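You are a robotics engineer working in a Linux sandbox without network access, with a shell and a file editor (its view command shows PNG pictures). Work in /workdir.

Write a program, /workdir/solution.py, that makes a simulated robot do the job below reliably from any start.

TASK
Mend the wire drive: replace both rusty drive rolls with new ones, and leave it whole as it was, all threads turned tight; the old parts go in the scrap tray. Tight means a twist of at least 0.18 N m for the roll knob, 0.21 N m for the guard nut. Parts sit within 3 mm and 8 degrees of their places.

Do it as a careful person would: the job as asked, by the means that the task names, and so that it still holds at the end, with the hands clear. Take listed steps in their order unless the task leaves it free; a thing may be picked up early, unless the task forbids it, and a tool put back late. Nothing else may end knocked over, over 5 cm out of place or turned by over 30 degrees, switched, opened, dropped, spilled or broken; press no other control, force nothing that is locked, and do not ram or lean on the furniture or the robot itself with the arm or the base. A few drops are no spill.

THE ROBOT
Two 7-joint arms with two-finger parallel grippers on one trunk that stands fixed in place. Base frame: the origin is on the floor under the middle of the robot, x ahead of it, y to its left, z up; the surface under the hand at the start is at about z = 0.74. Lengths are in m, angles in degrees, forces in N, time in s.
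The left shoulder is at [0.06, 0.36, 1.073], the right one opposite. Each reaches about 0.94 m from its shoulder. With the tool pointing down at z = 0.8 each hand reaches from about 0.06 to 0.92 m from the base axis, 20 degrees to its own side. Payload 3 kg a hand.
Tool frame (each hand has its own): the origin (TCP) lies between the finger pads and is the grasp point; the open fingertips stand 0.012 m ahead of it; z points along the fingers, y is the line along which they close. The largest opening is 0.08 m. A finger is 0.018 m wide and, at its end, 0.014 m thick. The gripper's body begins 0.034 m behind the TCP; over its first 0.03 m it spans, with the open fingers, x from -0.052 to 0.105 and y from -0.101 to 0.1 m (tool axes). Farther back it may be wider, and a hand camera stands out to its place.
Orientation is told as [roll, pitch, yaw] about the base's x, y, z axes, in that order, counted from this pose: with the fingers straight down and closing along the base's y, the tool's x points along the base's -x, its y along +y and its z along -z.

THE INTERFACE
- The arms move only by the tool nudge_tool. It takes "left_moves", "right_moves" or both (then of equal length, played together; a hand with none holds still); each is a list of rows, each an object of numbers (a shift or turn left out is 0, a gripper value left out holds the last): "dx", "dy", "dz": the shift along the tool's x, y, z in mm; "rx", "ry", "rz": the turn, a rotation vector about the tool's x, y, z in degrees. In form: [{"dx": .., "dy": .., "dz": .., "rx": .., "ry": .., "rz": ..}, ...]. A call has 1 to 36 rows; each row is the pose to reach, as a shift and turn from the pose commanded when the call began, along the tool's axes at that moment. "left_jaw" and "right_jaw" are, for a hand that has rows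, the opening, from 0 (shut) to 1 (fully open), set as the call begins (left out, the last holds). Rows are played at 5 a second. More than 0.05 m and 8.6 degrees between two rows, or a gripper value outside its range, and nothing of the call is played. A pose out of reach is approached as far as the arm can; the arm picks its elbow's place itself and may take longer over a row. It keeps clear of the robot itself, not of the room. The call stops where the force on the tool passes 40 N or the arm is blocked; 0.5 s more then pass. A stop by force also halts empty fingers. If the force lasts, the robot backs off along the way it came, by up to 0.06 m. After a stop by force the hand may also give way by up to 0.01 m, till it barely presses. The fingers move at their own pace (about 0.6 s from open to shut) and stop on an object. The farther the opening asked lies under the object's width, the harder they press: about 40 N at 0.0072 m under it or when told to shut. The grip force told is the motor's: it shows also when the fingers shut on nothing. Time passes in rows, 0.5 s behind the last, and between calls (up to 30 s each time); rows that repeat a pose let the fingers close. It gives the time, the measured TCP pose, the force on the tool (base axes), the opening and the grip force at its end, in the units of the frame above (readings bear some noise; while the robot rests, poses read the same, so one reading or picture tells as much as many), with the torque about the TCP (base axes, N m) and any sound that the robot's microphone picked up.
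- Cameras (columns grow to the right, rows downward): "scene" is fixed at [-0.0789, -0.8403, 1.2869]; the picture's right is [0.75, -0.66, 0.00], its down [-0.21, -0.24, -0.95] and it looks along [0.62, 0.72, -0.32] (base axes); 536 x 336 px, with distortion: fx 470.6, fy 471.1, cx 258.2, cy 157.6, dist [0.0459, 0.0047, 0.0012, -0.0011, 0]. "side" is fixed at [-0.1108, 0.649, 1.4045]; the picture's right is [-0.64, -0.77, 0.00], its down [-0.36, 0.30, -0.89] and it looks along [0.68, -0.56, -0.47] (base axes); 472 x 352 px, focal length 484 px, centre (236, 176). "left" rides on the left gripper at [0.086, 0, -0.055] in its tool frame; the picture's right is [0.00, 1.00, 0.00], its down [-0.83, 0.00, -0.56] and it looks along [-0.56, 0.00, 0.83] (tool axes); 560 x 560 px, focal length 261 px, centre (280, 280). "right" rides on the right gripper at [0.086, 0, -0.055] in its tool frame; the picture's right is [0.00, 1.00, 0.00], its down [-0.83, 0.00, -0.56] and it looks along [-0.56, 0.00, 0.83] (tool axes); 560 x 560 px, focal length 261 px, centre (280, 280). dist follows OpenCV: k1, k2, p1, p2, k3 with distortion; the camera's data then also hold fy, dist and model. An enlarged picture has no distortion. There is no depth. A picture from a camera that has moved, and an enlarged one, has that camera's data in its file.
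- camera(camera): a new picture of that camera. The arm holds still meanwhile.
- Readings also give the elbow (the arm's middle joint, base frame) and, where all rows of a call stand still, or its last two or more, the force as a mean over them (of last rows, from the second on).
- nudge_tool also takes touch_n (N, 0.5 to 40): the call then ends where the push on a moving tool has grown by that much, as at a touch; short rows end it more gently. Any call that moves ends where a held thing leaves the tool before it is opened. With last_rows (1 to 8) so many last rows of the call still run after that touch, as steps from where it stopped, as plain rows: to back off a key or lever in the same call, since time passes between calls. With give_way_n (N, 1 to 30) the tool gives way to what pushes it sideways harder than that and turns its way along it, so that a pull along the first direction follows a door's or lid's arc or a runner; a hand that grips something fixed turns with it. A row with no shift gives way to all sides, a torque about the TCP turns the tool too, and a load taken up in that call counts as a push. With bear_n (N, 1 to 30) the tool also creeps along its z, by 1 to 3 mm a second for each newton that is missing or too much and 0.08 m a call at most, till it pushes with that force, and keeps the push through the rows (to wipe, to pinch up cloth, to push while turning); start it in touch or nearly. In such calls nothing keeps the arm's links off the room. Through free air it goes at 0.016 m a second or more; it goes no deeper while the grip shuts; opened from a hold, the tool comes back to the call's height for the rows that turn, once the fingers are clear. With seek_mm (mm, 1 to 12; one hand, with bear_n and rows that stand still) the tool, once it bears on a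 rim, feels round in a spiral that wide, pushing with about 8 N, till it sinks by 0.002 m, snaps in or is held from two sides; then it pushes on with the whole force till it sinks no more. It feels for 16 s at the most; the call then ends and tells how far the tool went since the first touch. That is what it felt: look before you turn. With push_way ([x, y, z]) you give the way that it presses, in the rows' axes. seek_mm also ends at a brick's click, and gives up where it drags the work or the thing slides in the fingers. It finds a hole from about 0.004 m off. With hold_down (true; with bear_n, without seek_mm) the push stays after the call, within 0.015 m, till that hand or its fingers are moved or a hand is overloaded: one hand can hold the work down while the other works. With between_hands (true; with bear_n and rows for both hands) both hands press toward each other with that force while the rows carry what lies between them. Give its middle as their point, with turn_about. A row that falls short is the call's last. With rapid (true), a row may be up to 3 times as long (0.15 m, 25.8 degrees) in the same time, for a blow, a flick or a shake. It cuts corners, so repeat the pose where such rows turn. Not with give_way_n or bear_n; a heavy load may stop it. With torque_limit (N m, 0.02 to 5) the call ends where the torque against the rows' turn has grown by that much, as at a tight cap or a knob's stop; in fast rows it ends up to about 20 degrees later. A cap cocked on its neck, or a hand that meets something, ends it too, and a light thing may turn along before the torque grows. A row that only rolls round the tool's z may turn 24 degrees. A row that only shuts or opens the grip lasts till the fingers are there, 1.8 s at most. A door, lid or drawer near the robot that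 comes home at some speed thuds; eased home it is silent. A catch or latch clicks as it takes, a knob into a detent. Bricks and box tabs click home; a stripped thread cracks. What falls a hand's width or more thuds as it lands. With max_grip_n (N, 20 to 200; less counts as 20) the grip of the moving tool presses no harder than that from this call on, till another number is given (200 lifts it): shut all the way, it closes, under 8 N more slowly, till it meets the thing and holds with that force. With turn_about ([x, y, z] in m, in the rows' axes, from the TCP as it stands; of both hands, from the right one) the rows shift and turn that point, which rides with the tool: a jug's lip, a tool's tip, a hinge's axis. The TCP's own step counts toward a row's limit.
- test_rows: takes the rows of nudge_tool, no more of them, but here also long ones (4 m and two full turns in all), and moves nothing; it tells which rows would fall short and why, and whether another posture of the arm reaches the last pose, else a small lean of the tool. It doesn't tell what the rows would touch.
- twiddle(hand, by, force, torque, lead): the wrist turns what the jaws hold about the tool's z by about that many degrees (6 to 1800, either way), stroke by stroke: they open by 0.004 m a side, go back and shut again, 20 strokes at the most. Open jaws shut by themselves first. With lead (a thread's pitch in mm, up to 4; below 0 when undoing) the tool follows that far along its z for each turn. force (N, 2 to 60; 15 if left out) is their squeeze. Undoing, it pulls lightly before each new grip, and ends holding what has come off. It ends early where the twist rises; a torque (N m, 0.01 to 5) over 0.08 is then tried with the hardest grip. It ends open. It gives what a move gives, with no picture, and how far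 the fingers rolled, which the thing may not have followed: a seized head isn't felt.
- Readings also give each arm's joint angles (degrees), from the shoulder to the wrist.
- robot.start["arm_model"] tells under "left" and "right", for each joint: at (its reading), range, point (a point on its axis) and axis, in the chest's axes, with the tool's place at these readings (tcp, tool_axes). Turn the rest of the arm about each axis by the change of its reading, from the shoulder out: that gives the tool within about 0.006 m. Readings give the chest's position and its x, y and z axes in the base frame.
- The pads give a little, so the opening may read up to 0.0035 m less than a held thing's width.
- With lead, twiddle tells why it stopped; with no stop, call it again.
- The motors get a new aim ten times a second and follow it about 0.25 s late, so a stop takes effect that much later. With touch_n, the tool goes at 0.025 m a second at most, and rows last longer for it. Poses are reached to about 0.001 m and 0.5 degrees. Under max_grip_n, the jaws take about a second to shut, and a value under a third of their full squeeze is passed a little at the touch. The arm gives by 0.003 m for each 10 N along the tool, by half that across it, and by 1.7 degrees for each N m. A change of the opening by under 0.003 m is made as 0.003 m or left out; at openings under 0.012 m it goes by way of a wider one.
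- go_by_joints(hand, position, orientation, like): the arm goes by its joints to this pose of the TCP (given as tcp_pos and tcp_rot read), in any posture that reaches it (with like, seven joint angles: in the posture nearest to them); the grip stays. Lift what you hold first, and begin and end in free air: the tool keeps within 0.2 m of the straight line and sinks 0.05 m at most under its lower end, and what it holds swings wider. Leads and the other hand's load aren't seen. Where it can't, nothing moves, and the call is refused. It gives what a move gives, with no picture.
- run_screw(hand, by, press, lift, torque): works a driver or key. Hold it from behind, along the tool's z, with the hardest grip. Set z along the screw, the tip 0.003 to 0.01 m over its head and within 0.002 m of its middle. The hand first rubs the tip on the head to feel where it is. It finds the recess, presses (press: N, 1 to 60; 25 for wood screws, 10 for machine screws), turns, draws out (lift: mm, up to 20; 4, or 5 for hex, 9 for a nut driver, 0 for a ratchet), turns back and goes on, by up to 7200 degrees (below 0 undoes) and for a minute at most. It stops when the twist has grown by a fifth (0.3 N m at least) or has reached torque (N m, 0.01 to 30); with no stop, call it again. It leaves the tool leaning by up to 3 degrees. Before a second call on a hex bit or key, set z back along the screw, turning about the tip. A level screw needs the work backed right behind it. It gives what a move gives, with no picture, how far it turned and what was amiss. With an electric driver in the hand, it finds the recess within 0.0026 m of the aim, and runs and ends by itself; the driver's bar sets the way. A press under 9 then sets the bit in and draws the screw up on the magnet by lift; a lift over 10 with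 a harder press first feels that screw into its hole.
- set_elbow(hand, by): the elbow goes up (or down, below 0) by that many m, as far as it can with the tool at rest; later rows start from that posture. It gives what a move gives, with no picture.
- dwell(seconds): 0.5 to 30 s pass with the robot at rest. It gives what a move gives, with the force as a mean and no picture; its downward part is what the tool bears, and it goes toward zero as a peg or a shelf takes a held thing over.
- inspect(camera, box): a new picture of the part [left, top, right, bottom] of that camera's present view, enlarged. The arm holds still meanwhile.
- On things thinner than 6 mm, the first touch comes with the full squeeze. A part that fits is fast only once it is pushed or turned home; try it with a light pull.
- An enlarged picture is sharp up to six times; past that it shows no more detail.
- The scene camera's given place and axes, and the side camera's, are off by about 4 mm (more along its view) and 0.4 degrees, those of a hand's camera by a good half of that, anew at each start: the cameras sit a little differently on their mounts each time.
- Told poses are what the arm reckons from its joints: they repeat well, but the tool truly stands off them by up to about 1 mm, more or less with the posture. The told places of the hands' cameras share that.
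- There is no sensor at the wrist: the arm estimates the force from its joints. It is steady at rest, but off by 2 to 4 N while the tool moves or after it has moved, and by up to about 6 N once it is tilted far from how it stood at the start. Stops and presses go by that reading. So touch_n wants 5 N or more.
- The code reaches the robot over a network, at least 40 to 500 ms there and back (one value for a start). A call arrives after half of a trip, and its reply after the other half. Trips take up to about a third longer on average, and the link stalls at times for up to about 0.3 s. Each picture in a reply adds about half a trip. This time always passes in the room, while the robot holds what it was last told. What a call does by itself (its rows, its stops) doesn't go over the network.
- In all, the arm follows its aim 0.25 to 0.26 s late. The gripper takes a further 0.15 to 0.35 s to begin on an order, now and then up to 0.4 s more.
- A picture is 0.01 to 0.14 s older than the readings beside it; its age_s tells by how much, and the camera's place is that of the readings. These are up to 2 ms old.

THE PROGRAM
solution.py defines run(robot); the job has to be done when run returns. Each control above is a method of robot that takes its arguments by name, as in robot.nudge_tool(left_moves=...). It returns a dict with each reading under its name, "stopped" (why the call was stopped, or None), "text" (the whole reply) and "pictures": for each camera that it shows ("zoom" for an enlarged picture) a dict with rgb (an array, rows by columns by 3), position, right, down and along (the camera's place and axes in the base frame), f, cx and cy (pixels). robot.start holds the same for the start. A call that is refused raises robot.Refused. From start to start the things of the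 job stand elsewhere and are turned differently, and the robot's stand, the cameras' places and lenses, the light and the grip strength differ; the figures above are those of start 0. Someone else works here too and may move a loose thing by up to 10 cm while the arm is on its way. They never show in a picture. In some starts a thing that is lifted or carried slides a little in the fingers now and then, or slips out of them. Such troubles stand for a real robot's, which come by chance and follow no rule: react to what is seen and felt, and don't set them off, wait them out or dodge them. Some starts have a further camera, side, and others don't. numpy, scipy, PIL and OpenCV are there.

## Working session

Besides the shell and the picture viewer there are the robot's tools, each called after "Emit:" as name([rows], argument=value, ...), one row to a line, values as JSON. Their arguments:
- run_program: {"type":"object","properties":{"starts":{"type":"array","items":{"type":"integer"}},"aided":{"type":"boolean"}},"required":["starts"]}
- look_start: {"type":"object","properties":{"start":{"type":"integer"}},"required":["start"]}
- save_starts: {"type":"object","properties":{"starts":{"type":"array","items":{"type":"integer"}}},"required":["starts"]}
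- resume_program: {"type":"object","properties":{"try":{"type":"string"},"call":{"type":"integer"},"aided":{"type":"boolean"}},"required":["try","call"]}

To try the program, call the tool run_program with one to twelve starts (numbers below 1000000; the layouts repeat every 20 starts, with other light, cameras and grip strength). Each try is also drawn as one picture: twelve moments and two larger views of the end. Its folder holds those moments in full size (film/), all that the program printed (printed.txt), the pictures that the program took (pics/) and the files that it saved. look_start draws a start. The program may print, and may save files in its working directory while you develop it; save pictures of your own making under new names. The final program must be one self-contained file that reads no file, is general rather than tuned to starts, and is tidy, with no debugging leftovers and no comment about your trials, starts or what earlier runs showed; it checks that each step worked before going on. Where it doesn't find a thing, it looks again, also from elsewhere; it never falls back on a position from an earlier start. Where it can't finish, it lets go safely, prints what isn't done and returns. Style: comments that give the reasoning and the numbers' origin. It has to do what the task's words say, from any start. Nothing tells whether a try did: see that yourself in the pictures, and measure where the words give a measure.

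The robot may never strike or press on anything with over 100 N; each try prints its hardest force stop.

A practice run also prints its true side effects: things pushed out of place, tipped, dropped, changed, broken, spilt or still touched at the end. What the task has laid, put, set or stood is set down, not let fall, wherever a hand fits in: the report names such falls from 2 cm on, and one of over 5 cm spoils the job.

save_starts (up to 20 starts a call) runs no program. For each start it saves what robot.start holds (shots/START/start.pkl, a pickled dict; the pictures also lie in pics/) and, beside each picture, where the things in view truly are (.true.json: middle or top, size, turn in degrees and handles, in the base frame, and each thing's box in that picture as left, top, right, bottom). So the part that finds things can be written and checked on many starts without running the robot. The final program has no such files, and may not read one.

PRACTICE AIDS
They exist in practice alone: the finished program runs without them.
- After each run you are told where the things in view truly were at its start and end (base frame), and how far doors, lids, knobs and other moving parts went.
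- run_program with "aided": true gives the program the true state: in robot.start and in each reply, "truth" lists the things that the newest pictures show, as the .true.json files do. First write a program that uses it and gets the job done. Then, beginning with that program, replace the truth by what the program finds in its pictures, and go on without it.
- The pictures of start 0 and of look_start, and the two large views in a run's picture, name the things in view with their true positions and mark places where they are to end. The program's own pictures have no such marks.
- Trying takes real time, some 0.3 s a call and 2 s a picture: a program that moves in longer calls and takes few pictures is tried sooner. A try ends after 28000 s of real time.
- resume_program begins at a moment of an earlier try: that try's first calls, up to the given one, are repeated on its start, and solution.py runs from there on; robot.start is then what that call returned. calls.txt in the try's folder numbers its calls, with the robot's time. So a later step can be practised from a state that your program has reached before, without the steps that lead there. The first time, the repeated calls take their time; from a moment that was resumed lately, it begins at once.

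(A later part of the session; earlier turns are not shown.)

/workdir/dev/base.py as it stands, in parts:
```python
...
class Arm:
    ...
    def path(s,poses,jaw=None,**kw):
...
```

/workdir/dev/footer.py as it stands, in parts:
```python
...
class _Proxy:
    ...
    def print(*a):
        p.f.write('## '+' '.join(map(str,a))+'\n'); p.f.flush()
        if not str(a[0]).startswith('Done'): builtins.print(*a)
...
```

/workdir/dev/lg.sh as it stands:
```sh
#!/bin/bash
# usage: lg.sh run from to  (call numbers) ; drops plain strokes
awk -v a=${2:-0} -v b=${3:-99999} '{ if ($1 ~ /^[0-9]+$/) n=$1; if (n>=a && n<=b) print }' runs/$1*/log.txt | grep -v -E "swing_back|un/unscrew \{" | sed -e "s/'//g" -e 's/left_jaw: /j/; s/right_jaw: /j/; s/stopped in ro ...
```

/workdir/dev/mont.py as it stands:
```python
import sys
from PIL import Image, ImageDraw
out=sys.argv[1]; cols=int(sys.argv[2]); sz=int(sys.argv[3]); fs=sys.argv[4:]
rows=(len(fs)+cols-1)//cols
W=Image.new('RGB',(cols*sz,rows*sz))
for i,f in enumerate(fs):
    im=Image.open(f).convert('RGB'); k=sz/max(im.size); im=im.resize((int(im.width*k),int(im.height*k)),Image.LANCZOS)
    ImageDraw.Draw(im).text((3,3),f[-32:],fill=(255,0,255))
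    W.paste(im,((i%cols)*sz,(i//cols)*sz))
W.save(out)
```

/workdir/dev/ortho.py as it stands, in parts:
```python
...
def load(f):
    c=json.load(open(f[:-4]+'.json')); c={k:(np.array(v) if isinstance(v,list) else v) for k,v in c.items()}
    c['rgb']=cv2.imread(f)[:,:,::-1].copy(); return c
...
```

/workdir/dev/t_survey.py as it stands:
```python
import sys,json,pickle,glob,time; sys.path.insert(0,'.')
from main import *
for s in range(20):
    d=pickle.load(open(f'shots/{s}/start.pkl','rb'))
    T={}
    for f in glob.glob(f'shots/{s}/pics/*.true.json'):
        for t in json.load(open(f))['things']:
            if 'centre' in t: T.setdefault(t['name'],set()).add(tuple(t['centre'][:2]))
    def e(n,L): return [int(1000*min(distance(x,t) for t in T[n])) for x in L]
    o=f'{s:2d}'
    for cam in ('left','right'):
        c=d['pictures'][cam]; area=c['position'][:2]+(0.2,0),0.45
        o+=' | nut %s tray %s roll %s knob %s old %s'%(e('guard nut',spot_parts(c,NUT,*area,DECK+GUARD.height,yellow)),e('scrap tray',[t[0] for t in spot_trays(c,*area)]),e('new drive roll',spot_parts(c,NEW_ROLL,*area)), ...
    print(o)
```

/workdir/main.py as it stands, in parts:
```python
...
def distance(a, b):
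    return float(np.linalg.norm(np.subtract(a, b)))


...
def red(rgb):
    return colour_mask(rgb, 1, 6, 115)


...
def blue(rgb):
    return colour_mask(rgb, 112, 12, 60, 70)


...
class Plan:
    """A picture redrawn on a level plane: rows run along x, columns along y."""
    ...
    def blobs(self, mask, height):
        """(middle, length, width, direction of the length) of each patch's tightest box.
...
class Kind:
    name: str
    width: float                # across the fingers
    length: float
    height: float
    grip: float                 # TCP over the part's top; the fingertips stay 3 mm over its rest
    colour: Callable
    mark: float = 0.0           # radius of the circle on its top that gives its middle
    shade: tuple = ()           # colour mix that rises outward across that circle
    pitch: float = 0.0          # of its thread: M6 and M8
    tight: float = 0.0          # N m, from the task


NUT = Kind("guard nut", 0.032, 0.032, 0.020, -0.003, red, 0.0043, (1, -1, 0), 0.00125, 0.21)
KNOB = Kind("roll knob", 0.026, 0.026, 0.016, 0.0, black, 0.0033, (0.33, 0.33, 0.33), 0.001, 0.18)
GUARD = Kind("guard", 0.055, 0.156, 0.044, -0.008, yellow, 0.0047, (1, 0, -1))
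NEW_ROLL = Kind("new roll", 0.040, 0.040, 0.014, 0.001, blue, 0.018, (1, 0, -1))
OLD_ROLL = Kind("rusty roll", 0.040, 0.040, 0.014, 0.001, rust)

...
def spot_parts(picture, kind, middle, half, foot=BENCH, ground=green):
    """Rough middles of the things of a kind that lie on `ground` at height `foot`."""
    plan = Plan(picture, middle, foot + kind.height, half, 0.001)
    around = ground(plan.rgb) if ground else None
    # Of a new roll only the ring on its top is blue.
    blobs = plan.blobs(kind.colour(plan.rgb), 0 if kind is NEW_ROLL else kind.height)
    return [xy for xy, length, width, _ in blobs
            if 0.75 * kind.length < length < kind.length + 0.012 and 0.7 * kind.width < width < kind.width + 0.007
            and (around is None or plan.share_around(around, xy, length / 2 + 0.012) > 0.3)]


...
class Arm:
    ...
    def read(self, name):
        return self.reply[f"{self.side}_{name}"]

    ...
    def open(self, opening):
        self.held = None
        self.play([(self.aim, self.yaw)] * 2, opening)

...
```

```bash
cd /workdir && cat > dev/t2.py <<'E'
import sys,json,pickle,glob,time; sys.path.insert(0,'.')
from main import *
for s in range(0,20,2):
    d=pickle.load(open(f'shots/{s}/start.pkl','rb'))
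    T={}
    for f in glob.glob(f'shots/{s}/pics/*.true.json'):
        for t in json.load(open(f))['things']:
            if 'centre' in t: T.setdefault(t['name'],set()).add(tuple(t['centre'][:2]))
    o=f'{s:2d}'
    for cam in ('left','right'):
        c=d['pictures'][cam]
        for n,z,h in (('guard nut',.854,.02),('scrap tray',.77,.03)):
            p=np.array(list(T[n])[0]); pl=Plan(c,p,z,.12,.001)
            o+=' | %s'%[(np.round((b[0]-p)*1000).astype(int).tolist(),int(b[1]*1000),int(b[2]*1000),int(b[3])) for b in pl.blobs(red(pl.rgb),h) if distance(b[0],p)<.03]
    print(o)
E
python dev/t2.py; python dev/mont.py v/m.png 3 420 runs/014_start0/pics/008_zoom.png runs/005_start0/pics/022_zoom.png runs/014_start0/pics/096_zoom.png
```

```text
 0 | [([9, 1], 29, 20, 63)] | [([6, 0], 130, 111, 180)] | [([4, 8], 24, 20, 123)] | [([2, 0], 133, 117, 180)]
 2 | [([6, -5], 29, 24, 57)] | [([2, -5], 130, 111, 180)] | [([5, 6], 22, 19, 180)] | [([3, 3], 129, 114, 180)]
 4 | [([6, 1], 25, 21, 75)] | [([4, 2], 130, 110, 0)] | [([2, 5], 24, 17, 180)] | [([2, 1], 132, 116, 0)]
 6 | [([2, -6], 23, 19, 180)] | [] | [([9, 10], 28, 22, 127)] | [([7, 2], 134, 118, 180)]
 8 | [([6, -2], 28, 23, 45)] | [] | [([7, 8], 26, 20, 116)] | [([3, 3], 131, 117, 180)]
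10 | [([8, 1], 27, 21, 56)] | [] | [([5, 0], 25, 18, 116)] | [([2, -3], 128, 116, 180)]
12 | [([4, 5], 25, 22, 180)] | [([1, 9], 129, 108, 180)] | [] | [([2, 4], 127, 115, 180)]
14 | [([4, -5], 28, 22, 61)] | [] | [([8, 3], 25, 19, 135)] | [([8, 0], 133, 114, 180)]
16 | [([8, -3], 25, 20, 57)] | [] | [([3, -1], 28, 19, 123)] | [([3, -1], 128, 114, 180)]
18 | [([13, -2], 24, 21, 84)] | [([9, -3], 132, 111, 180)] | [([-2, 5], 24, 19, 180)] | [([-3, -1], 132, 114, 180)]
```

View /workdir/v/m.png

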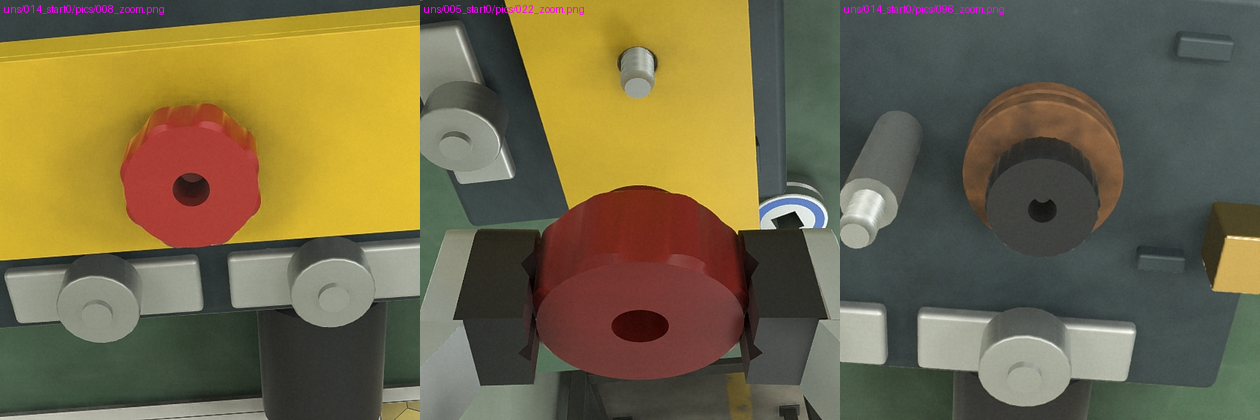

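```bash
cd /workdir && python - <<'E'
s=open('main.py').read()
def rep(a,b,n=1):
    global s
    assert s.count(a)>=1,a
    s=s.replace(a,b,n)
rep("""    colour: Callable
""","""    colour: Callable
    sides: float                # how far down its sides that colour shows
""")
rep("red, 0.0043,","red, 0.006, 0.0043,")
rep("black, 0.0033,","black, 0.012, 0.0033,")
rep("yellow, 0.0047,","yellow, 0.044, 0.0047,")
rep("blue, 0.018,","blue, 0.0, 0.018,")
rep("0.001, rust)","0.001, rust, 0.014)")
rep("""    # Of a new roll only the ring on its top is blue.
    blobs = plan.blobs(kind.colour(plan.rgb), 0 if kind is NEW_ROLL else kind.height)
    return [xy for xy, length, width, _ in blobs
""","""    return [xy for xy, length, width, _ in plan.blobs(kind.colour(plan.rgb), kind.sides)
""")
open('main.py','w').write(s)
E
python dev/t_survey.py | cut -c1-220 | awk '{print}' | sed 's/knob \[\] old \[\]//g'; cat main.py dev/footer.py > solution.py; python -c "import solution"
```

```text
 0 | nut [5] tray [] roll [4, 4]  | nut [2] tray [1] roll [] 
 1 | nut [1] tray [] roll [3, 3]  | nut [5] tray [2] roll [3, 4] 
 2 | nut [1] tray [] roll [2, 2]  | nut [1] tray [3] roll [3] 
 3 | nut [1] tray [] roll [2, 1]  | nut [0] tray [0] roll [1] 
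 4 | nut [4] tray [4] roll [3, 2]  | nut [2] tray [2] roll [] knob [[0.81, 0.22]] old []
 5 | nut [3] tray [] roll [2, 2]  | nut [3] tray [2] roll [1] 
 6 | nut [3] tray [] roll [1, 2]  | nut [5] tray [7] roll [] knob [] old [[0.58, -0.34]]
 7 | nut [1] tray [] roll [4, 3]  | nut [1] tray [5] roll [5] 
 8 | nut [4] tray [] roll [3, 4] knob [[0.77, -0.04], [0.77, -0.13]] old [] | nut [4] tray [4] roll [4] 
 9 | nut [3] tray [] roll [2, 2]  | nut [5] tray [7] roll [7, 8] 
10 | nut [7] tray [] roll [7, 6]  | nut [5] tray [3] roll [3] 
11 | nut [6] tray [] roll [7, 7]  | nut [1] tray [3] roll [2] 
12 | nut [8] tray [11] roll [7, 5]  | nut [] tray [4] roll [3] 
13 | nut [2] tray [] roll [0, 1]  | nut [] tray [4] roll [6] 
14 | nut [2] tray [] roll [0, 0]  | nut [6] tray [7] roll [11] 
15 | nut [8] tray [3] roll [3, 2]  | nut [5] tray [1] roll [4, 4] 
16 | nut [5] tray [] roll [3, 3]  | nut [8] tray [2] roll [] 
17 | nut [8] tray [] roll [5, 6]  | nut [4] tray [1] roll [1] 
18 | nut [6] tray [9] roll [8, 6]  | nut [3] tray [3] roll [3] 
19 | nut [2] tray [] roll [1, 1]  | nut [5] tray [3] roll [] 
```

Emit:
run_program(starts=[0], aided=true)

```text
start 0: the program ran to its end; ended at 1208 s after 774 calls; force stops 0; side effects: none; picture: runs/015_start0/film.png
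truly, at the start (base frame, m): new drive roll middle [0.665, 0.159, 0.747], turned -159.0 degrees; new drive roll middle [0.504, 0.092, 0.747], turned 149.0 degrees; roll guard middle [0.716, -0.005, 0.812], turned -90.0 degrees; guard nut middle [0.716, -0.005, 0.844], turned -90.0 degrees; rusty drive roll middle [0.716, 0.034, 0.803], turned -90.0 degrees; rusty drive roll middle [0.716, -0.044, 0.803], turned -90.0 degrees; scrap tray top [0.696, -0.23, 0.744], turned -90.0 degrees; star knob middle [0.646, -0.363, 0.753], turned -90.0 degrees; stop pin middle [0.638, -0.436, 0.775], turned -90.0 degrees; stop pin middle [0.7, -0.436, 0.775], turned -90.0 degrees; scrap tray middle [0.696, -0.23, 0.755], turned -90.0 degrees; star knob middle [0.736, -0.363, 0.753], turned -90.0 degrees; stop pin middle [0.638, -0.494, 0.775], turned -90.0 degrees; stop pin middle [0.762, -0.436, 0.775], turned -90.0 degrees; stop pin middle [0.7, -0.494, 0.775], turned -90.0 degrees; stop pin middle [0.762, -0.494, 0.775], turned -90.0 degrees
truly, at the end (base frame, m): new drive roll middle [0.716, 0.034, 0.803], turned 180.0 degrees; new drive roll middle [0.716, -0.044, 0.803], turned 180.0 degrees; roll guard middle [0.715, -0.005, 0.812], turned -90.0 degrees; roll knob middle [0.716, 0.034, 0.818], turned -82.0 degrees; roll knob middle [0.716, -0.044, 0.818], turned -33.0 degrees; guard nut middle [0.6, 0.0, 0.75], turned 155.0 degrees; rusty drive roll middle [0.674, -0.23, 0.751], turned -153.0 degrees; rusty drive roll middle [0.724, -0.228, 0.751], turned -150.0 degrees; scrap tray top [0.696, -0.23, 0.744], turned -90.0 degrees; stop pin middle [0.638, -0.436, 0.775], turned -90.0 degrees; stop pin middle [0.638, -0.494, 0.775], turned -90.0 degrees; star knob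 middle [0.646, -0.363, 0.753], turned -90.0 degrees; stop pin middle [0.7, -0.436, 0.775], turned -90.0 degrees; stop pin middle [0.7, -0.494, 0.775], turned -90.0 degrees; stop pin middle [0.762, -0.436, 0.775], turned -90.0 degrees; stop pin middle [0.762, -0.494, 0.775], turned -90.0 degrees
The guard nut came off the post after 6.2 turns.
The roll knob came off the left shaft after 6.3 turns.
The roll knob came off the right shaft after 6.3 turns.
The roll knob on the left shaft is tight: 0.32 N m.
The roll knob on the right shaft is tight: 0.35 N m.
The guard nut has slid in the fingers; taking a fresh grip.
The guard nut slipped out of the right hand; looking for it.
The guard nut has slid in the fingers; taking a fresh grip.
The guard nut has slid in the fingers; taking a fresh grip.
The guard nut slipped out of the right hand; looking for it.
The guard nut has slid in the fingers; taking a fresh grip.
The guard nut has slid in the fingers; taking a fresh grip.
The guard nut has slid in the fingers; taking a fresh grip.
Stopped: the guard nut could not be put in its place.
Not done: screw on the guard nut
real 906
```

```bash
cd /workdir && grep -n "##" runs/015_start0/log.txt | cut -c1-110 | head -80
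```

```text
15:## calib right True [ 0.00296707  0.00039801 -0.00396095] [ 0.71574016 -0.00524974]
18:## measure guard nut True [716.1  -4.9] dir 0.0
20:## Done: find the parts
23:## measure guard nut True [716.1  -5. ] dir 0.0
58:## The guard nut came off the post after 6.2 turns.
59:## felt axis [716.1  -5. ] along 89.95
67:## Done: take off the guard nut
80:## Done: take off the guard
84:## measure roll knob True [716.   33.9] dir 0.0
130:## The roll knob came off the left shaft after 6.3 turns.
131:## felt axis [715.8  33.7] along 89.95
138:## Done: take off the left knob
153:## Done: scrap the left rusty roll
157:## measure roll knob True [715.9 -43.6] dir 0.0
203:## The roll knob came off the right shaft after 6.3 turns.
204:## felt axis [716.1 -44.2] along 89.95
211:## Done: take off the right knob
226:## Done: scrap the right rusty roll
231:## measure new roll True [504.2  91.6] dir -31.0
238:## in_hand [4.35 0.12]
244:## in_hand [4.53 0.58]
251:## Done: fit the right new roll
269:## calib left True [-0.00114579 -0.00147066 -0.00055354] [0.66455767 0.15958395]
272:## measure new roll True [664.4 158.9] dir 21.5
279:## in_hand [0.05 0.43]
292:## measure new roll True [589.8 170.1] dir 20.1
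298:## in_hand [0.74 0.18]
304:## in_hand [1.72 0.3 ]
309:## Done: fit the left new roll
314:## measure roll knob True [609.8  79. ] dir 0.2
323:## measure roll knob False [609.8  79. ] dir 0.2
332:## measure roll knob True [535.6  75.3] dir 0.2
338:## in_hand [ 0.61 -0.01]
344:## in_hand [1.32 0.21]
461:## The roll knob on the left shaft is tight: 0.32 N m.
463:## Done: screw on the left knob
468:## measure roll knob True [610.1 -81.2] dir 0.6
474:## in_hand [-0.06 -0.31]
480:## in_hand [ 0.28 -0.05]
632:## The roll knob on the right shaft is tight: 0.35 N m.
634:## Done: screw on the right knob
639:## measure guard True [511.  -50.8] dir 90.0
645:## in_hand [0.26 0.13]
651:## in_hand [-0.04 -0.13]
659:## Done: put back the guard
664:## measure guard nut True [600.5  -1.4] dir 0.5
670:## in_hand [1.11 0.01]
676:## in_hand None
677:## The guard nut has slid in the fingers; taking a fresh grip.
689:## measure guard nut True [ 6.003e+02 -5.000e-01] dir -10.0
695:## in_hand [ 2.94 -0.35]
699:## The guard nut slipped out of the right hand; looking for it.
706:## measure guard nut True [622.2  -1.2] dir -10.0
712:## in_hand [ 1.   -0.37]
719:## in_hand None
720:## The guard nut has slid in the fingers; taking a fresh grip.
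732:## measure guard nut True [ 6.001e+02 -4.000e-01] dir -9.8
738:## in_hand [ 0.67 -0.36]
744:## in_hand None
745:## The guard nut has slid in the fingers; taking a fresh grip.
757:## measure guard nut True [ 6.009e+02 -5.000e-01] dir -19.8
763:## in_hand [ 0.78 -0.32]
767:## The guard nut slipped out of the right hand; looking for it.
774:## measure guard nut True [633.9  -3.7] dir -19.8
780:## in_hand [ 0.22 -0.36]
787:## in_hand None
788:## The guard nut has slid in the fingers; taking a fresh grip.
800:## measure guard nut True [ 6.003e+02 -4.000e-01] dir -19.8
806:## in_hand [ 0.64 -0.36]
812:## in_hand None
813:## The guard nut has slid in the fingers; taking a fresh grip.
825:## measure guard nut True [ 6.006e+02 -5.000e-01] dir -30.2
831:## in_hand [ 0.89 -0.29]
838:## in_hand None
839:## The guard nut has slid in the fingers; taking a fresh grip.
847:## Stopped: the guard nut could not be put in its place.
848:## Not done: screw on the guard nut
```

```bash
cd /workdir && W=175 dev/lg.sh 015 603 655 | grep -v "travel/move.*p[0-9.,-]*,\(899\|900\)\.[0-9] .*[0-9]  $"; ls runs/015_start0/pics/*.png | tail -32 | xargs -n1 basename | tr '\n' ' '
```

```text
603 962s R step/pick_up/move  p510.4,-50.7,814.4 r0.0,0.1,90.2 F-1,1,2 Tz-0.22 o54.7/40   <roll_guard 510,-51,800 y-90 t0>
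604 963s R slide_on/travel/move  p511.0,-50.2,900.2 r0.0,0.1,90.2 F-0,-1,1 Tz-0.16 o54.7/40   <roll_guard 511,-50,886 y-90 t0>
606 966s R slide_on/travel/move  p716.2,-5.1,853.1 r0.1,-0.2,89.8 F0,0,2 Tz0.01 o54.7/40   <roll_guard 716,-5,839 y-90 t0>
607 R has_slid/ih/in_hand/look inspect
## in_hand [-0.04 -0.13]
608 967s R fit_part/slide_on/move  p716.6,-4.9,843.8 r0.1,-0.2,89.8 F-0,-0,2 Tz0.17 o54.7/40   <roll_guard 716,-5,830 y-90 t0>
609 968s R fit_part/slide_on/settle  p715.4,-4.2,844.4 r-0.3,0.2,89.9 F-0,1,2 Tz0.04 o54.7/39   <roll_guard 715,-4,830 y-90 t0>
610 969s R fit_part/slide_on/settle  p717.0,-5.6,844.2 r0.1,-0.2,89.8 F-1,1,2 Tz0.17 o54.7/40   <roll_guard 717,-6,830 y-90 t0>
611 970s R fit_part/slide_on/settle  p715.7,-5.1,843.7 r0.3,0.1,90.2 F-0,-1,3 Tz0.00 o54.7/40  
612 973s R fit_part/slide_on/lower {touch_n: 8} p716.3,-4.6,826.0 r0.0,0.0,90.1 F0,-0,4 Tz-0.04 o54.7/40 STOP[row 12: touch] 
613 974s R step/fit_part/open {j0.938} p715.6,-5.3,825.9 r0.0,0.0,90.1 F-0,0,3 Tz-0.01 o74.9/0   <roll_guard 715,-5,812 y-90 t0>
614 976s R step/fit_part/move  p715.7,-5.1,864.6 r0.0,0.0,90.1 F-1,-1,1 Tz-0.05 o74.9/0  
## Done: put back the guard
617 980s R sight/travel/move {j0.6} p599.9,-1.7,860.6 r-0.2,0.1,10.9 F-1,-2,3 Tz0.05 o47.7/0  
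618 R me/measure/sight/look inspect
## measure guard nut True [600.5  -1.4] dir 0.5
619 981s R close_on/travel/move {j0.6} p600.2,-1.9,860.4 r-0.2,0.1,10.9 F-1,-1,3 Tz0.12 o47.7/0  
620 982s R pick_up/close_on/move  p600.0,-2.0,781.4 r-0.2,0.1,10.9 F-1,-2,4 Tz-0.07 o47.7/0  
621 985s R pick_up/close_on/lower {touch_n: 10} p599.6,-1.9,757.0 r-0.2,0.1,10.9 F-2,0,4 Tz0.15 o47.7/0  
622 987s R pick_up/close_on/shut {j0.0} p599.6,-1.9,757.0 r-0.2,0.1,10.9 F-2,0,4 Tz0.14 o32.3/40   <guard_nut 600,-2,750 y166 t0>
623 R pick_up/ih/in_hand/look inspect
## in_hand [1.11 0.01]
624 988s R step/pick_up/move  p599.7,-2.3,790.3 r-0.2,0.1,10.9 F-0,-1,2 Tz-0.17 o32.3/40   <guard_nut 600,-2,783 y166 t0>
625 990s R slide_on/travel/move  p599.5,-1.6,900.0 r-0.3,0.2,10.9 F-1,2,1 Tz-0.04 o32.3/40   <guard_nut 600,-1,893 y166 t0>
626 994s R slide_on/travel/move  p715.6,-4.5,899.1 r0.3,0.0,169.8 F-1,0,2 Tz0.05 o32.3/40   <guard_nut 715,-4,892 y-35 t0>
627 995s R slide_on/travel/move  p715.5,-4.6,873.8 r0.3,0.0,169.9 F-0,-0,1 Tz-0.02 o32.3/40   <guard_nut 715,-4,867 y-35 t0>
628 R has_slid/ih/in_hand/look inspect <guard_nut 715,-5,867 y-35 t0>
## in_hand None
## The guard nut has slid in the fingers; taking a fresh grip.
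629 996s R set_down/travel/move  p715.7,-5.2,899.3 r0.4,-0.1,170.3 F-2,0,2 Tz0.06 o32.3/40   <guard_nut 715,-5,893 y-35 t0>
630 1001s R set_down/travel/move  p610.6,-0.3,900.1 r0.0,0.1,15.8 F-0,-2,0 Tz-0.03 o32.3/39   <guard_nut 611,0,893 y171 t0>
631 1002s R set_down/travel/move  p600.1,-0.4,900.0 r-0.4,0.2,0.4 F-1,-1,2 Tz0.02 o32.3/40   <guard_nut 601,0,893 y155 t0>
632 1003s R set_down/travel/move  p599.6,-0.1,772.7 r-0.3,0.1,0.4 F-1,1,0 Tz-0.02 o32.3/40   <guard_nut 601,0,766 y155 t0>
633 1006s R set_aside/set_down/lower {touch_n: 6} p599.5,-0.3,756.8 r-0.4,0.2,0.4 F1,2,5 Tz0.22 o32.3/40 STOP[row 10: touch]  <guard_nut 600,0,750 y155 t0>
634 1007s R set_aside/set_down/open {j0.525} p599.5,-0.3,756.7 r-0.4,0.2,0.5 F1,2,5 Tz0.22 o42.2/0  
635 1008s R set_aside/set_down/move  p599.3,-0.6,800.0 r-0.3,0.1,0.4 F1,0,1 Tz-0.20 o42.2/0  
638 1012s R sight/travel/move {j0.6} p599.5,-0.9,860.1 r-0.4,0.1,10.2 F-0,-1,4 Tz0.13 o48.3/0  
639 R me/measure/sight/look inspect
## measure guard nut True [ 6.003e+02 -5.000e-01] dir -10.0
640 1013s R close_on/travel/move {j0.6} p600.1,-1.6,859.8 r-0.4,0.2,10.2 F-0,-1,3 Tz-0.04 o48.3/0  
641 1014s R pick_up/close_on/move  p600.4,-0.6,780.9 r-0.1,0.1,10.2 F-2,1,3 Tz-0.04 o48.3/0  
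642 1017s R pick_up/close_on/lower {touch_n: 10} p599.5,-1.2,756.4 r-0.1,0.1,10.2 F0,1,3 Tz0.31 o48.3/0  
643 1018s R pick_up/close_on/shut {j0.0} p599.5,-1.1,756.4 r-0.1,0.1,10.2 F0,1,3 Tz0.31 o32.3/41   <guard_nut 600,-1,750 y155 t1>
644 R pick_up/ih/in_hand/look inspect
## in_hand [ 2.94 -0.35]
645 1019s R step/pick_up/move  p599.5,-1.2,790.0 r-0.1,0.1,10.1 F-1,1,2 Tz-0.20 o32.3/40   <guard_nut 600,-1,784 y155 t1>
646 1020s R slide_on/travel/move  p599.7,-1.4,899.6 r-0.2,0.2,10.2 F-2,0,-0 Tz-0.12 o32.3/40   <guard_nut 601,-1,893 y155 t1>
647 1022s R slide_on/travel/move  p631.5,-1.8,899.4 r0.0,0.5,53.1 F-1,-0,3 Tz0.01 o22.4/0 STOP[row 6: the held thing left the tool; cp is now the measured one] [heard: thud] <
## The guard nut slipped out of the right hand; looking for it.
648 1023s R fit_fastener/persist/move {j1.0} p631.5,-1.7,899.9 r-0.1,-0.1,53.0 F-0,-0,0 Tz-0.14 o80.0/0   <guard_nut 622,-1,750 y167 t0>
649 1025s R search/travel/move {j1.0} p631.0,-1.5,1009.8 r-0.3,0.0,-0.1 F1,1,0 Tz-0.09 o80.0/0  
650 R fit_fastener/persist/search/look camera
651 1027s R sight/travel/move {j0.6} p623.0,-0.4,901.0 r0.0,-0.2,0.0 F1,-1,4 Tz-0.16 o48.0/0  
652 1028s R sight/travel/move {j0.6} p623.0,-0.1,860.0 r0.0,-0.1,0.0 F-2,-0,1 Tz0.16 o48.0/0  
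653 R me/measure/sight/look inspect
## measure guard nut True [622.2  -1.2] dir -10.0
654 1029s R close_on/travel/move {j0.6} p622.4,-1.2,860.0 r0.0,-0.2,0.0 F-1,1,3 Tz0.01 o48.0/0  
655 1030s R pick_up/close_on/move  p621.8,-1.3,780.4 r0.0,-0.2,0.0 F-2,-2,3 Tz-0.08 o48.0/0  
353_zoom.png 358_zoom.png 484_zoom.png 490_zoom.png 495_zoom.png 656_zoom.png 661_zoom.png 666_zoom.png 677_zoom.png 682_zoom.png 687_zoom.png 699_zoom.png 704_zoom.png 710_right.png 713_zoom.png 718_zoom.png 724_zoom.png 736_zoom.png 741_zoom.png 746_zoom.png 757_zoom.png 762_zoom.png 768_right.png 771_zoom.png 777_zoom.png 783_zoom.png 794_zoom.png 799_zoom.png 804_zoom.png 816_zoom.png 821_zoom.png 827_zoom.png 
```

```bash
cd /workdir && P=runs/015_start0/pics; python dev/mont.py v/m.png 4 320 $P/682_zoom.png $P/687_zoom.png $P/704_zoom.png $P/724_zoom.png $P/353_zoom.png $P/358_zoom.png $P/661_zoom.png $P/666_zoom.png; W=190 dev/lg.sh 015 330 345;  W=190 dev/lg.sh 015 400 440 | cut -c1-190
```

```text
331 586s R step/thread_on/shut {j0.0} p716.0,34.1,830.5 r0.0,0.0,150.0 F-0,-3,2 Tz-0.07 o25.6/40  
332 588s R persist/step/thread_on {torque_limit: 0.3} p716.3,33.9,830.0 r0.0,0.0,29.3 F-1,-1,5 Tz-0.05 o25.6/40   <roll_knob 716,34,822 y-174 t0>
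334 593s R step/thread_on/shut {j0.0} p716.5,33.7,829.7 r-0.1,0.1,149.9 F1,3,1 Tz-0.08 o25.6/40   <roll_knob 716,34,822 y-173 t0>
335 594s R persist/step/thread_on {torque_limit: 0.3} p715.7,33.7,829.4 r-0.1,0.0,29.6 F0,1,5 Tz-0.14 o25.6/40   <roll_knob 716,34,821 y67 t0>
337 598s R step/thread_on/shut {j0.0} p716.0,34.0,829.3 r0.0,-0.1,149.7 F1,1,1 Tz-0.03 o25.6/40  
338 600s R persist/step/thread_on {torque_limit: 0.3} p716.2,34.0,829.0 r0.0,-0.1,29.5 F-0,0,4 Tz-0.09 o25.6/40   <roll_knob 716,34,821 y-53 t0>
340 604s R step/thread_on/shut {j0.0} p716.1,33.7,829.4 r0.0,0.2,149.8 F0,-0,1 Tz-0.14 o25.6/40  
341 605s R persist/step/thread_on {torque_limit: 0.3} p716.4,33.7,829.1 r0.0,-0.2,29.6 F3,-2,4 Tz-0.15 o25.6/40   <roll_knob 716,34,821 y-173 t0>
343 610s R step/thread_on/shut {j0.0} p716.2,33.7,829.1 r0.0,-0.1,149.8 F1,2,3 Tz0.12 o25.6/40  
344 611s R persist/step/thread_on {torque_limit: 0.3} p716.5,33.7,828.8 r0.0,-0.2,29.5 F2,-3,4 Tz-0.15 o25.6/40   <roll_knob 716,34,820 y67 t0>
400 692s R step/thread_on/tighten  p715.9,34.1,826.1 r0.0,-0.3,92.4 F-1,0,2 Tz0.18 o25.0/40   <roll_knob 716,34,818 y-73 t0>
401 693s R step/thread_on/tighten  p715.9,34.1,826.2 r0.1,-0.3,90.6 F1,1,1 Tz0.13 o25.0/41   <roll_knob 716,34,818 y-74 t0>
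402 694s R thread_on/tighten/open {j0.425} p715.9,34.1,826.1 r0.1,-0.3,90.0 F1,1,1 Tz-0.24 o34.2/0   <roll_knob 716,34,818 y-75 t0>
404 697s R step/thread_on/shut {j0.0} p715.8,33.9,826.3 r0.2,0.0,149.7 F0,2,3 Tz-0.02 o25.0/40  
405 698s R persist/step/thread_on {torque_limit: 0.23} p715.6,34.0,826.2 r0.0,0.0,148.4 F-2,-1,3 Tz-0.19 o25.3/40 STOP[row 2: the torque grew by the amount asked; cp is now the measured one]
407 701s R step/thread_on/tighten  p715.8,34.0,826.2 r0.0,0.0,143.9 F-1,2,2 Tz-0.06 o34.2/0  
408 702s R step/thread_on/tighten/twist  p715.9,33.9,826.3 r0.0,0.0,144.0 F-1,2,2 Tz-0.07 o34.2/0  
409 703s R step/thread_on/tighten/twist  p715.9,33.9,826.3 r0.0,0.0,144.0 F-2,2,2 Tz-0.07 o34.2/0  
410 704s R step/thread_on/tighten/twist  p715.9,33.9,826.3 r0.0,0.0,144.0 F-1,2,2 Tz-0.07 o34.2/0  
411 705s R step/thread_on/tighten/twist  p715.9,33.9,826.3 r0.0,0.0,144.0 F-1,2,2 Tz-0.06 o34.2/0  
412 706s R step/thread_on/tighten/twist  p715.9,33.9,826.3 r0.0,0.0,144.0 F-2,2,2 Tz-0.06 o34.2/0  
413 707s R step/thread_on/tighten/twist  p715.9,33.9,826.3 r0.0,0.0,144.0 F-2,2,2 Tz-0.06 o34.2/0  
414 709s R thread_on/tighten/shut {j0.0} p715.9,33.9,826.3 r0.0,0.0,144.1 F0,3,2 Tz-0.06 o25.3/40  
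415 710s R step/thread_on/tighten  p715.9,33.9,826.3 r0.0,0.0,142.7 F2,4,1 Tz0.03 o25.3/40   <roll_knob 716,34,818 y-78 t0>
416 710s R step/thread_on/tighten  p715.9,33.9,826.3 r0.0,0.0,140.5 F-2,-1,3 Tz0.32 o25.3/40   <roll_knob 716,34,818 y-80 t0>
417 712s R step/thread_on/tighten/twist  p715.9,33.9,826.3 r0.0,0.0,140.3 F2,3,0 Tz0.20 o25.3/40  
418 713s R step/thread_on/tighten/twist  p715.9,33.9,826.3 r0.0,0.0,140.2 F1,2,0 Tz0.09 o25.3/40  
419 714s R step/thread_on/tighten/twist  p715.9,33.9,826.3 r0.0,0.0,140.2 F-2,-1,2 Tz0.14 o25.3/40  
420 715s R step/thread_on/tighten/twist  p715.9,33.9,826.3 r0.0,0.0,140.2 F2,4,1 Tz0.10 o25.3/40  
421 716s R step/thread_on/tighten  p715.9,33.9,826.3 r0.0,0.0,138.8 F0,0,3 Tz0.46 o25.3/39   <roll_knob 716,34,818 y-82 t0>
422 717s R step/thread_on/tighten/twist  p715.9,33.9,826.3 r0.1,0.0,138.4 F-1,-1,4 Tz0.31 o25.3/40  
423 718s R step/thread_on/tighten/twist  p715.9,33.9,826.3 r0.0,0.0,138.3 F1,1,2 Tz0.24 o25.3/40  
424 719s R step/thread_on/tighten/twist  p715.9,33.9,826.3 r0.0,0.0,138.2 F0,1,2 Tz0.24 o25.3/40  
425 720s R step/thread_on/tighten/twist  p715.9,33.9,826.3 r0.0,0.0,138.2 F-1,-0,3 Tz0.23 o25.3/40  
426 721s R thread_on/tighten/open {j0.425} p715.9,33.8,826.3 r0.0,0.0,138.2 F1,1,2 Tz0.05 o34.2/0  
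## The roll knob on the left shaft is tight: 0.32 N m.
427 722s R step/thread_on/move  p715.6,33.7,855.7 r0.1,0.0,138.2 F0,1,2 Tz-0.03 o34.2/0  
## Done: screw on the left knob
428 723s R sight/travel/move  p716.2,33.6,900.0 r0.0,0.0,138.2 F-1,-1,1 Tz-0.14 o34.2/0  
429 727s R sight/travel/move {j0.525} p610.8,-81.0,899.3 r0.0,-0.4,20.7 F2,1,1 Tz-0.10 o42.2/0  
430 728s R sight/travel/move {j0.525} p610.5,-81.3,855.7 r-0.1,-0.2,20.9 F1,0,3 Tz0.00 o42.2/0  
431 R me/measure/sight/look inspect
## measure roll knob True [610.1 -81.2] dir 0.6
432 729s R close_on/travel/move {j0.525} p610.6,-81.4,856.0 r-0.1,-0.3,20.9 F1,0,3 Tz-0.04 o42.2/0  
433 730s R pick_up/close_on/move  p610.5,-81.1,776.0 r-0.1,-0.1,20.8 F-1,1,1 Tz-0.19 o42.2/0  
434 733s R pick_up/close_on/lower {touch_n: 10} p610.5,-81.5,756.2 r-0.1,-0.1,20.8 F0,0,3 Tz-0.02 o42.2/0  
435 735s R pick_up/close_on/shut {j0.0} p610.4,-81.6,756.2 r-0.1,-0.1,20.8 F0,0,3 Tz-0.02 o25.6/40   <roll_knob 610,-82,748 y-134 t0>
436 R pick_up/ih/in_hand/look inspect
## in_hand [-0.06 -0.31]
437 736s R step/pick_up/move  p610.1,-81.8,785.6 r-0.1,-0.1,20.8 F-0,2,1 Tz-0.09 o25.6/40   <roll_knob 610,-82,777 y-134 t0>
438 737s R slide_on/travel/move  p610.0,-81.1,899.5 r-0.1,-0.1,20.9 F-0,-0,2 Tz-0.20 o25.6/40  
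439 741s R slide_on/travel/move  p716.6,-44.3,900.2 r-0.1,-0.1,149.6 F-1,0,1 Tz-0.06 o25.6/40   <roll_knob 717,-44,892 y-6 t0>
440 742s R slide_on/travel/move  p716.1,-44.0,847.0 r-0.1,0.0,150.1 F-2,-0,2 Tz0.01 o25.6/40   <roll_knob 717,-44,839 y-5 t0>
```

View /workdir/v/m.png

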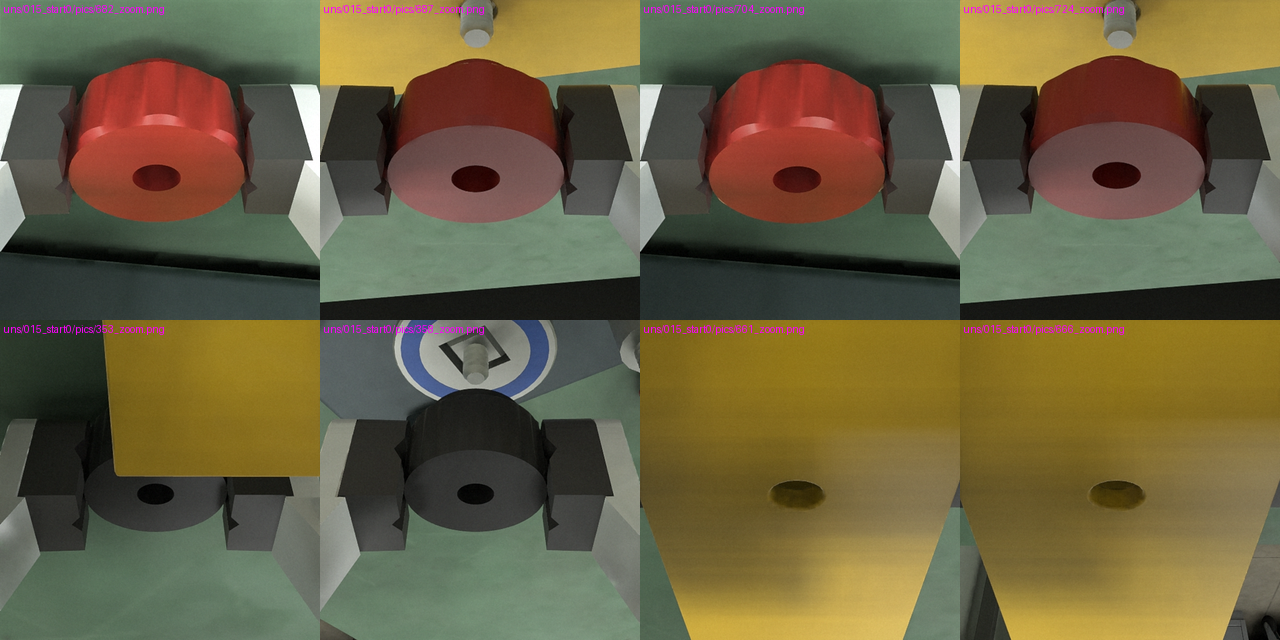

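```bash
cd /workdir && awk '$1>=350 && $1<=426' runs/015_start0/log.txt | grep -v "twist" | grep -E "tighten  |torque_limit" | sed -E 's/.* r[^ ]*,([-0-9.]+) F[^ ]* (Tz[^ ]*) [^ ]* +(STOP)?[^<]*(<roll_knob [^ ]* (y[-0-9]+))?.*/\1 \2 \3\5/' | tr '\n' '|'; echo; echo;  awk '$1>=490 && $1<=592' runs/015_start0/log.txt | grep -E "tighten|torque_limit" | sed -E 's/.* r[^ ]*,([-0-9.]+) F[^ ]* (Tz[^ ]*) o([0-9]*)[^ ]* +(STOP)?[^<]*(<roll_knob [^ ]* (y[-0-9]+))?.*/\1 \2 \3\4\6/' | tr '\n' '|'; echo; dev/lg.sh 015 208 232 | cut -c1-150
```

```text
29.4 Tz-0.11 y-173|29.5 Tz-0.22 y67|29.2 Tz-0.18 y-52|29.4 Tz-0.01 y-171|29.4 Tz-0.16 y71|51.1 Tz-0.08 STOPy-26|144.1 Tz0.03 |141.9 Tz-0.11 y-28|139.9 Tz-0.03 y-30|137.8 Tz0.01 y-32|136.1 Tz-0.10 y-34|133.9 Tz-0.08 y-36|132.2 Tz-0.01 y-37|130.2 Tz-0.09 y-39|128.0 Tz0.04 y-42|126.2 Tz-0.11 y-43|124.2 Tz-0.05 y-45|122.2 Tz-0.02 y-47|119.9 Tz-0.14 y-49|118.2 Tz0.00 y-51|116.1 Tz-0.09 y-53|113.9 Tz0.02 y-55|112.3 Tz-0.06 y-57|110.2 Tz-0.03 y-59|108.1 Tz-0.01 y-61|106.2 Tz0.00 y-62|104.2 Tz-0.07 y-64|102.4 Tz-0.04 y-66|100.4 Tz0.07 y-67|98.2 Tz0.23 y-69|96.6 Tz0.12 y-70|94.4 Tz0.17 y-72|92.4 Tz0.18 y-73|90.6 Tz0.13 y-74|148.4 Tz-0.19 STOPy-76|143.9 Tz-0.06 |142.7 Tz0.03 y-78|140.5 Tz0.32 y-80|138.8 Tz0.46 y-82|

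29.3 Tz-0.10 25y-135|29.5 Tz0.03 25y105|113.0 Tz-0.14 25STOPy68|150.2 Tz-0.04 34|143.9 Tz-0.06 34|144.0 Tz-0.06 34|144.0 Tz-0.07 34|144.0 Tz-0.07 34|144.0 Tz-0.07 34|144.0 Tz-0.07 34|144.0 Tz-0.07 34|144.0 Tz-0.11 25|141.9 Tz-0.15 25y66|140.0 Tz-0.08 25y64|137.9 Tz0.07 25y62|135.8 Tz-0.20 25y60|133.8 Tz-0.08 25y58|132.0 Tz-0.04 25y56|129.9 Tz-0.17 25y54|127.9 Tz-0.09 25y52|125.9 Tz-0.02 25y50|124.0 Tz-0.02 25y48|122.0 Tz-0.08 25y46|120.0 Tz-0.15 25y44|118.0 Tz-0.23 25y42|115.8 Tz-0.17 25y40|113.9 Tz0.07 25y38|112.1 Tz-0.03 25y36|109.9 Tz-0.01 25y34|108.1 Tz-0.18 25y32|105.8 Tz-0.10 25|104.1 Tz0.04 25y28|101.9 Tz-0.03 25y26|99.8 Tz-0.04 25y24|98.0 Tz-0.02 25y22|96.0 Tz-0.13 25y20|94.0 Tz0.04 25y18|91.7 Tz0.00 25y16|89.9 Tz-0.09 25y14|89.9 Tz-0.02 34|126.1 Tz0.06 25STOPy-10|150.2 Tz-0.07 34|143.8 Tz-0.11 34|143.9 Tz-0.12 34|143.9 Tz-0.11 34|143.9 Tz-0.11 34|143.9 Tz-0.11 34|143.9 Tz-0.11 34|143.9 Tz-0.11 34|143.9 Tz-0.10 25|142.1 Tz0.13 25y-11|140.2 Tz0.16 25y-13|138.4 Tz0.10 25y-15|136.1 Tz0.20 25y-17|136.0 Tz0.02 25|136.0 Tz-0.05 25|136.0 Tz0.01 25|136.0 Tz0.06 25|134.2 Tz0.05 25y-19|132.3 Tz0.05 25y-21|130.4 Tz0.18 25y-23|128.3 Tz0.15 25y-25|126.4 Tz0.22 25y-26|126.1 Tz-0.02 25|126.0 Tz-0.04 25|126.0 Tz-0.06 25|125.9 Tz0.00 25|124.4 Tz0.17 25y-27|122.5 Tz0.22 25y-28|122.1 Tz-0.04 25|122.0 Tz-0.07 25|122.0 Tz-0.10 25|122.0 Tz-0.19 25|120.2 Tz0.10 25|118.4 Tz0.14 25|116.4 Tz0.14 25|114.3 Tz0.10 25|112.2 Tz0.18 25|110.0 Tz0.07 25|108.3 Tz0.08 25|106.3 Tz0.20 25y-29|106.0 Tz0.18 25|105.9 Tz0.04 25|105.9 Tz0.01 25|105.8 Tz0.07 25|104.4 Tz0.22 25y-30|104.1 Tz-0.01 25|104.0 Tz-0.01 25|104.0 Tz-0.07 25|104.0 Tz-0.02 25|102.5 Tz0.10 25y-31|100.7 Tz0.35 25y-32|100.3 Tz0.25 25y-33|100.2 Tz0.23 25|100.2 Tz0.24 25|100.2 Tz0.25 25|99.7 Tz0.06 34|
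208 402s R scrap/set_down/move  p723.2,-228.8,799.0 r-0.1,0.1,30.2 F-0,0,2 Tz-0.05 o50.2/0  
## Done: scrap the right rusty roll
209 403s R sight/travel/move  p722.4,-228.2,900.3 r-0.1,0.1,30.2 F0,-1,3 Tz-0.16 o50.2/0  
210 406s R sight/travel/move {j0.7} p506.5,92.7,899.4 r-0.1,0.4,90.2 F-1,0,2 Tz-0.05 o56.3/0  
211 406s R sight/travel/move {j0.7} p506.2,92.4,853.6 r0.0,0.3,90.1 F-0,0,2 Tz0.16 o56.3/0  
212 R me/measure/sight/look inspect
## measure new roll True [504.2  91.6] dir -31.0
213 408s R step/pick_up/move  p506.6,92.1,852.9 r0.1,0.2,59.4 F-1,-0,2 Tz0.08 o56.3/0  
214 409s R close_on/travel/move {j0.7} p503.0,90.1,852.8 r0.1,0.2,59.6 F0,-1,2 Tz0.00 o56.3/0  
215 410s R pick_up/close_on/move  p502.8,90.3,773.5 r0.1,0.2,59.7 F-2,2,2 Tz-0.03 o56.3/0  
216 413s R pick_up/close_on/lower {touch_n: 10} p503.6,89.8,754.6 r0.1,0.2,59.7 F1,1,4 Tz-0.03 o56.3/0  
217 414s R pick_up/close_on/shut {j0.0} p503.6,89.7,754.4 r0.1,0.2,59.3 F1,2,4 Tz0.01 o39.0/40  
218 R pick_up/ih/in_hand/look inspect
## in_hand [4.35 0.12]
219 416s R step/pick_up/move  p503.1,89.7,782.9 r0.1,0.3,59.3 F2,-0,0 Tz-0.18 o39.0/40   <new_roll 504,92,776 y149 t0>
220 417s R slide_on/travel/move  p503.3,90.1,899.5 r0.1,0.2,59.3 F0,0,-1 Tz-0.09 o39.0/40   <new_roll 504,92,892 y149 t0>
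221 419s R slide_on/travel/move  p716.6,-44.6,899.8 r-0.2,0.3,90.4 F-1,-2,-0 Tz-0.04 o39.0/40   <new_roll 717,-42,892 y180 t0>
222 420s R slide_on/travel/move  p716.8,-44.4,845.3 r-0.1,0.3,90.4 F-1,0,-0 Tz-0.13 o39.0/40   <new_roll 717,-42,838 y180 t0>
223 R has_slid/ih/in_hand/look inspect <new_roll 716,-42,838 y180 t0>
## in_hand [4.53 0.58]
224 421s R fit_part/slide_on/move  p716.5,-44.5,836.2 r-0.1,0.3,90.4 F-1,-1,3 Tz-0.05 o39.0/40   <new_roll 716,-42,829 y180 t0>
225 422s R fit_part/slide_on/settle  p715.9,-44.0,836.5 r0.3,-0.1,90.3 F-1,1,2 Tz-0.03 o39.0/40   <new_roll 716,-41,829 y180 t0>
226 424s R fit_part/slide_on/lower {touch_n: 8} p716.1,-43.6,823.7 r0.3,0.0,90.4 F-2,2,4 Tz0.13 o39.0/39 STOP[row 9: touch]  <new_roll 716,-41,816 y18
227 429s R step/fit_part/slide_on {bear_n: 8, seek_mm: 3} p715.9,-46.2,810.2 r-0.1,-0.1,90.4 F-0,-0,2 Tz0.01 o39.0/40 STOP[row 2: it sank and bears ag
228 430s R step/fit_part/open {j0.6} p715.9,-46.2,810.2 r-0.1,-0.1,90.4 F-0,-0,1 Tz0.11 o48.3/0  
229 431s R step/fit_part/move  p715.1,-46.4,839.2 r0.0,-0.1,90.4 F2,-1,2 Tz-0.03 o48.3/0  
## Done: fit the right new roll
230 432s R use/rest/move  p715.8,-46.8,950.4 r-0.1,-0.2,90.4 F-1,-2,1 Tz-0.26 o48.3/0  
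231 436s R use/rest/move  p449.0,-450.8,1069.5 r0.0,0.0,0.0 F2,0,2 Tz-0.31 o48.3/0  
232 440s L sight/travel/move {j0.7} p647.9,187.7,914.9 r0.1,-0.1,-159.2 F-0,-2,1 Tz0.10 o56.0/0  
```

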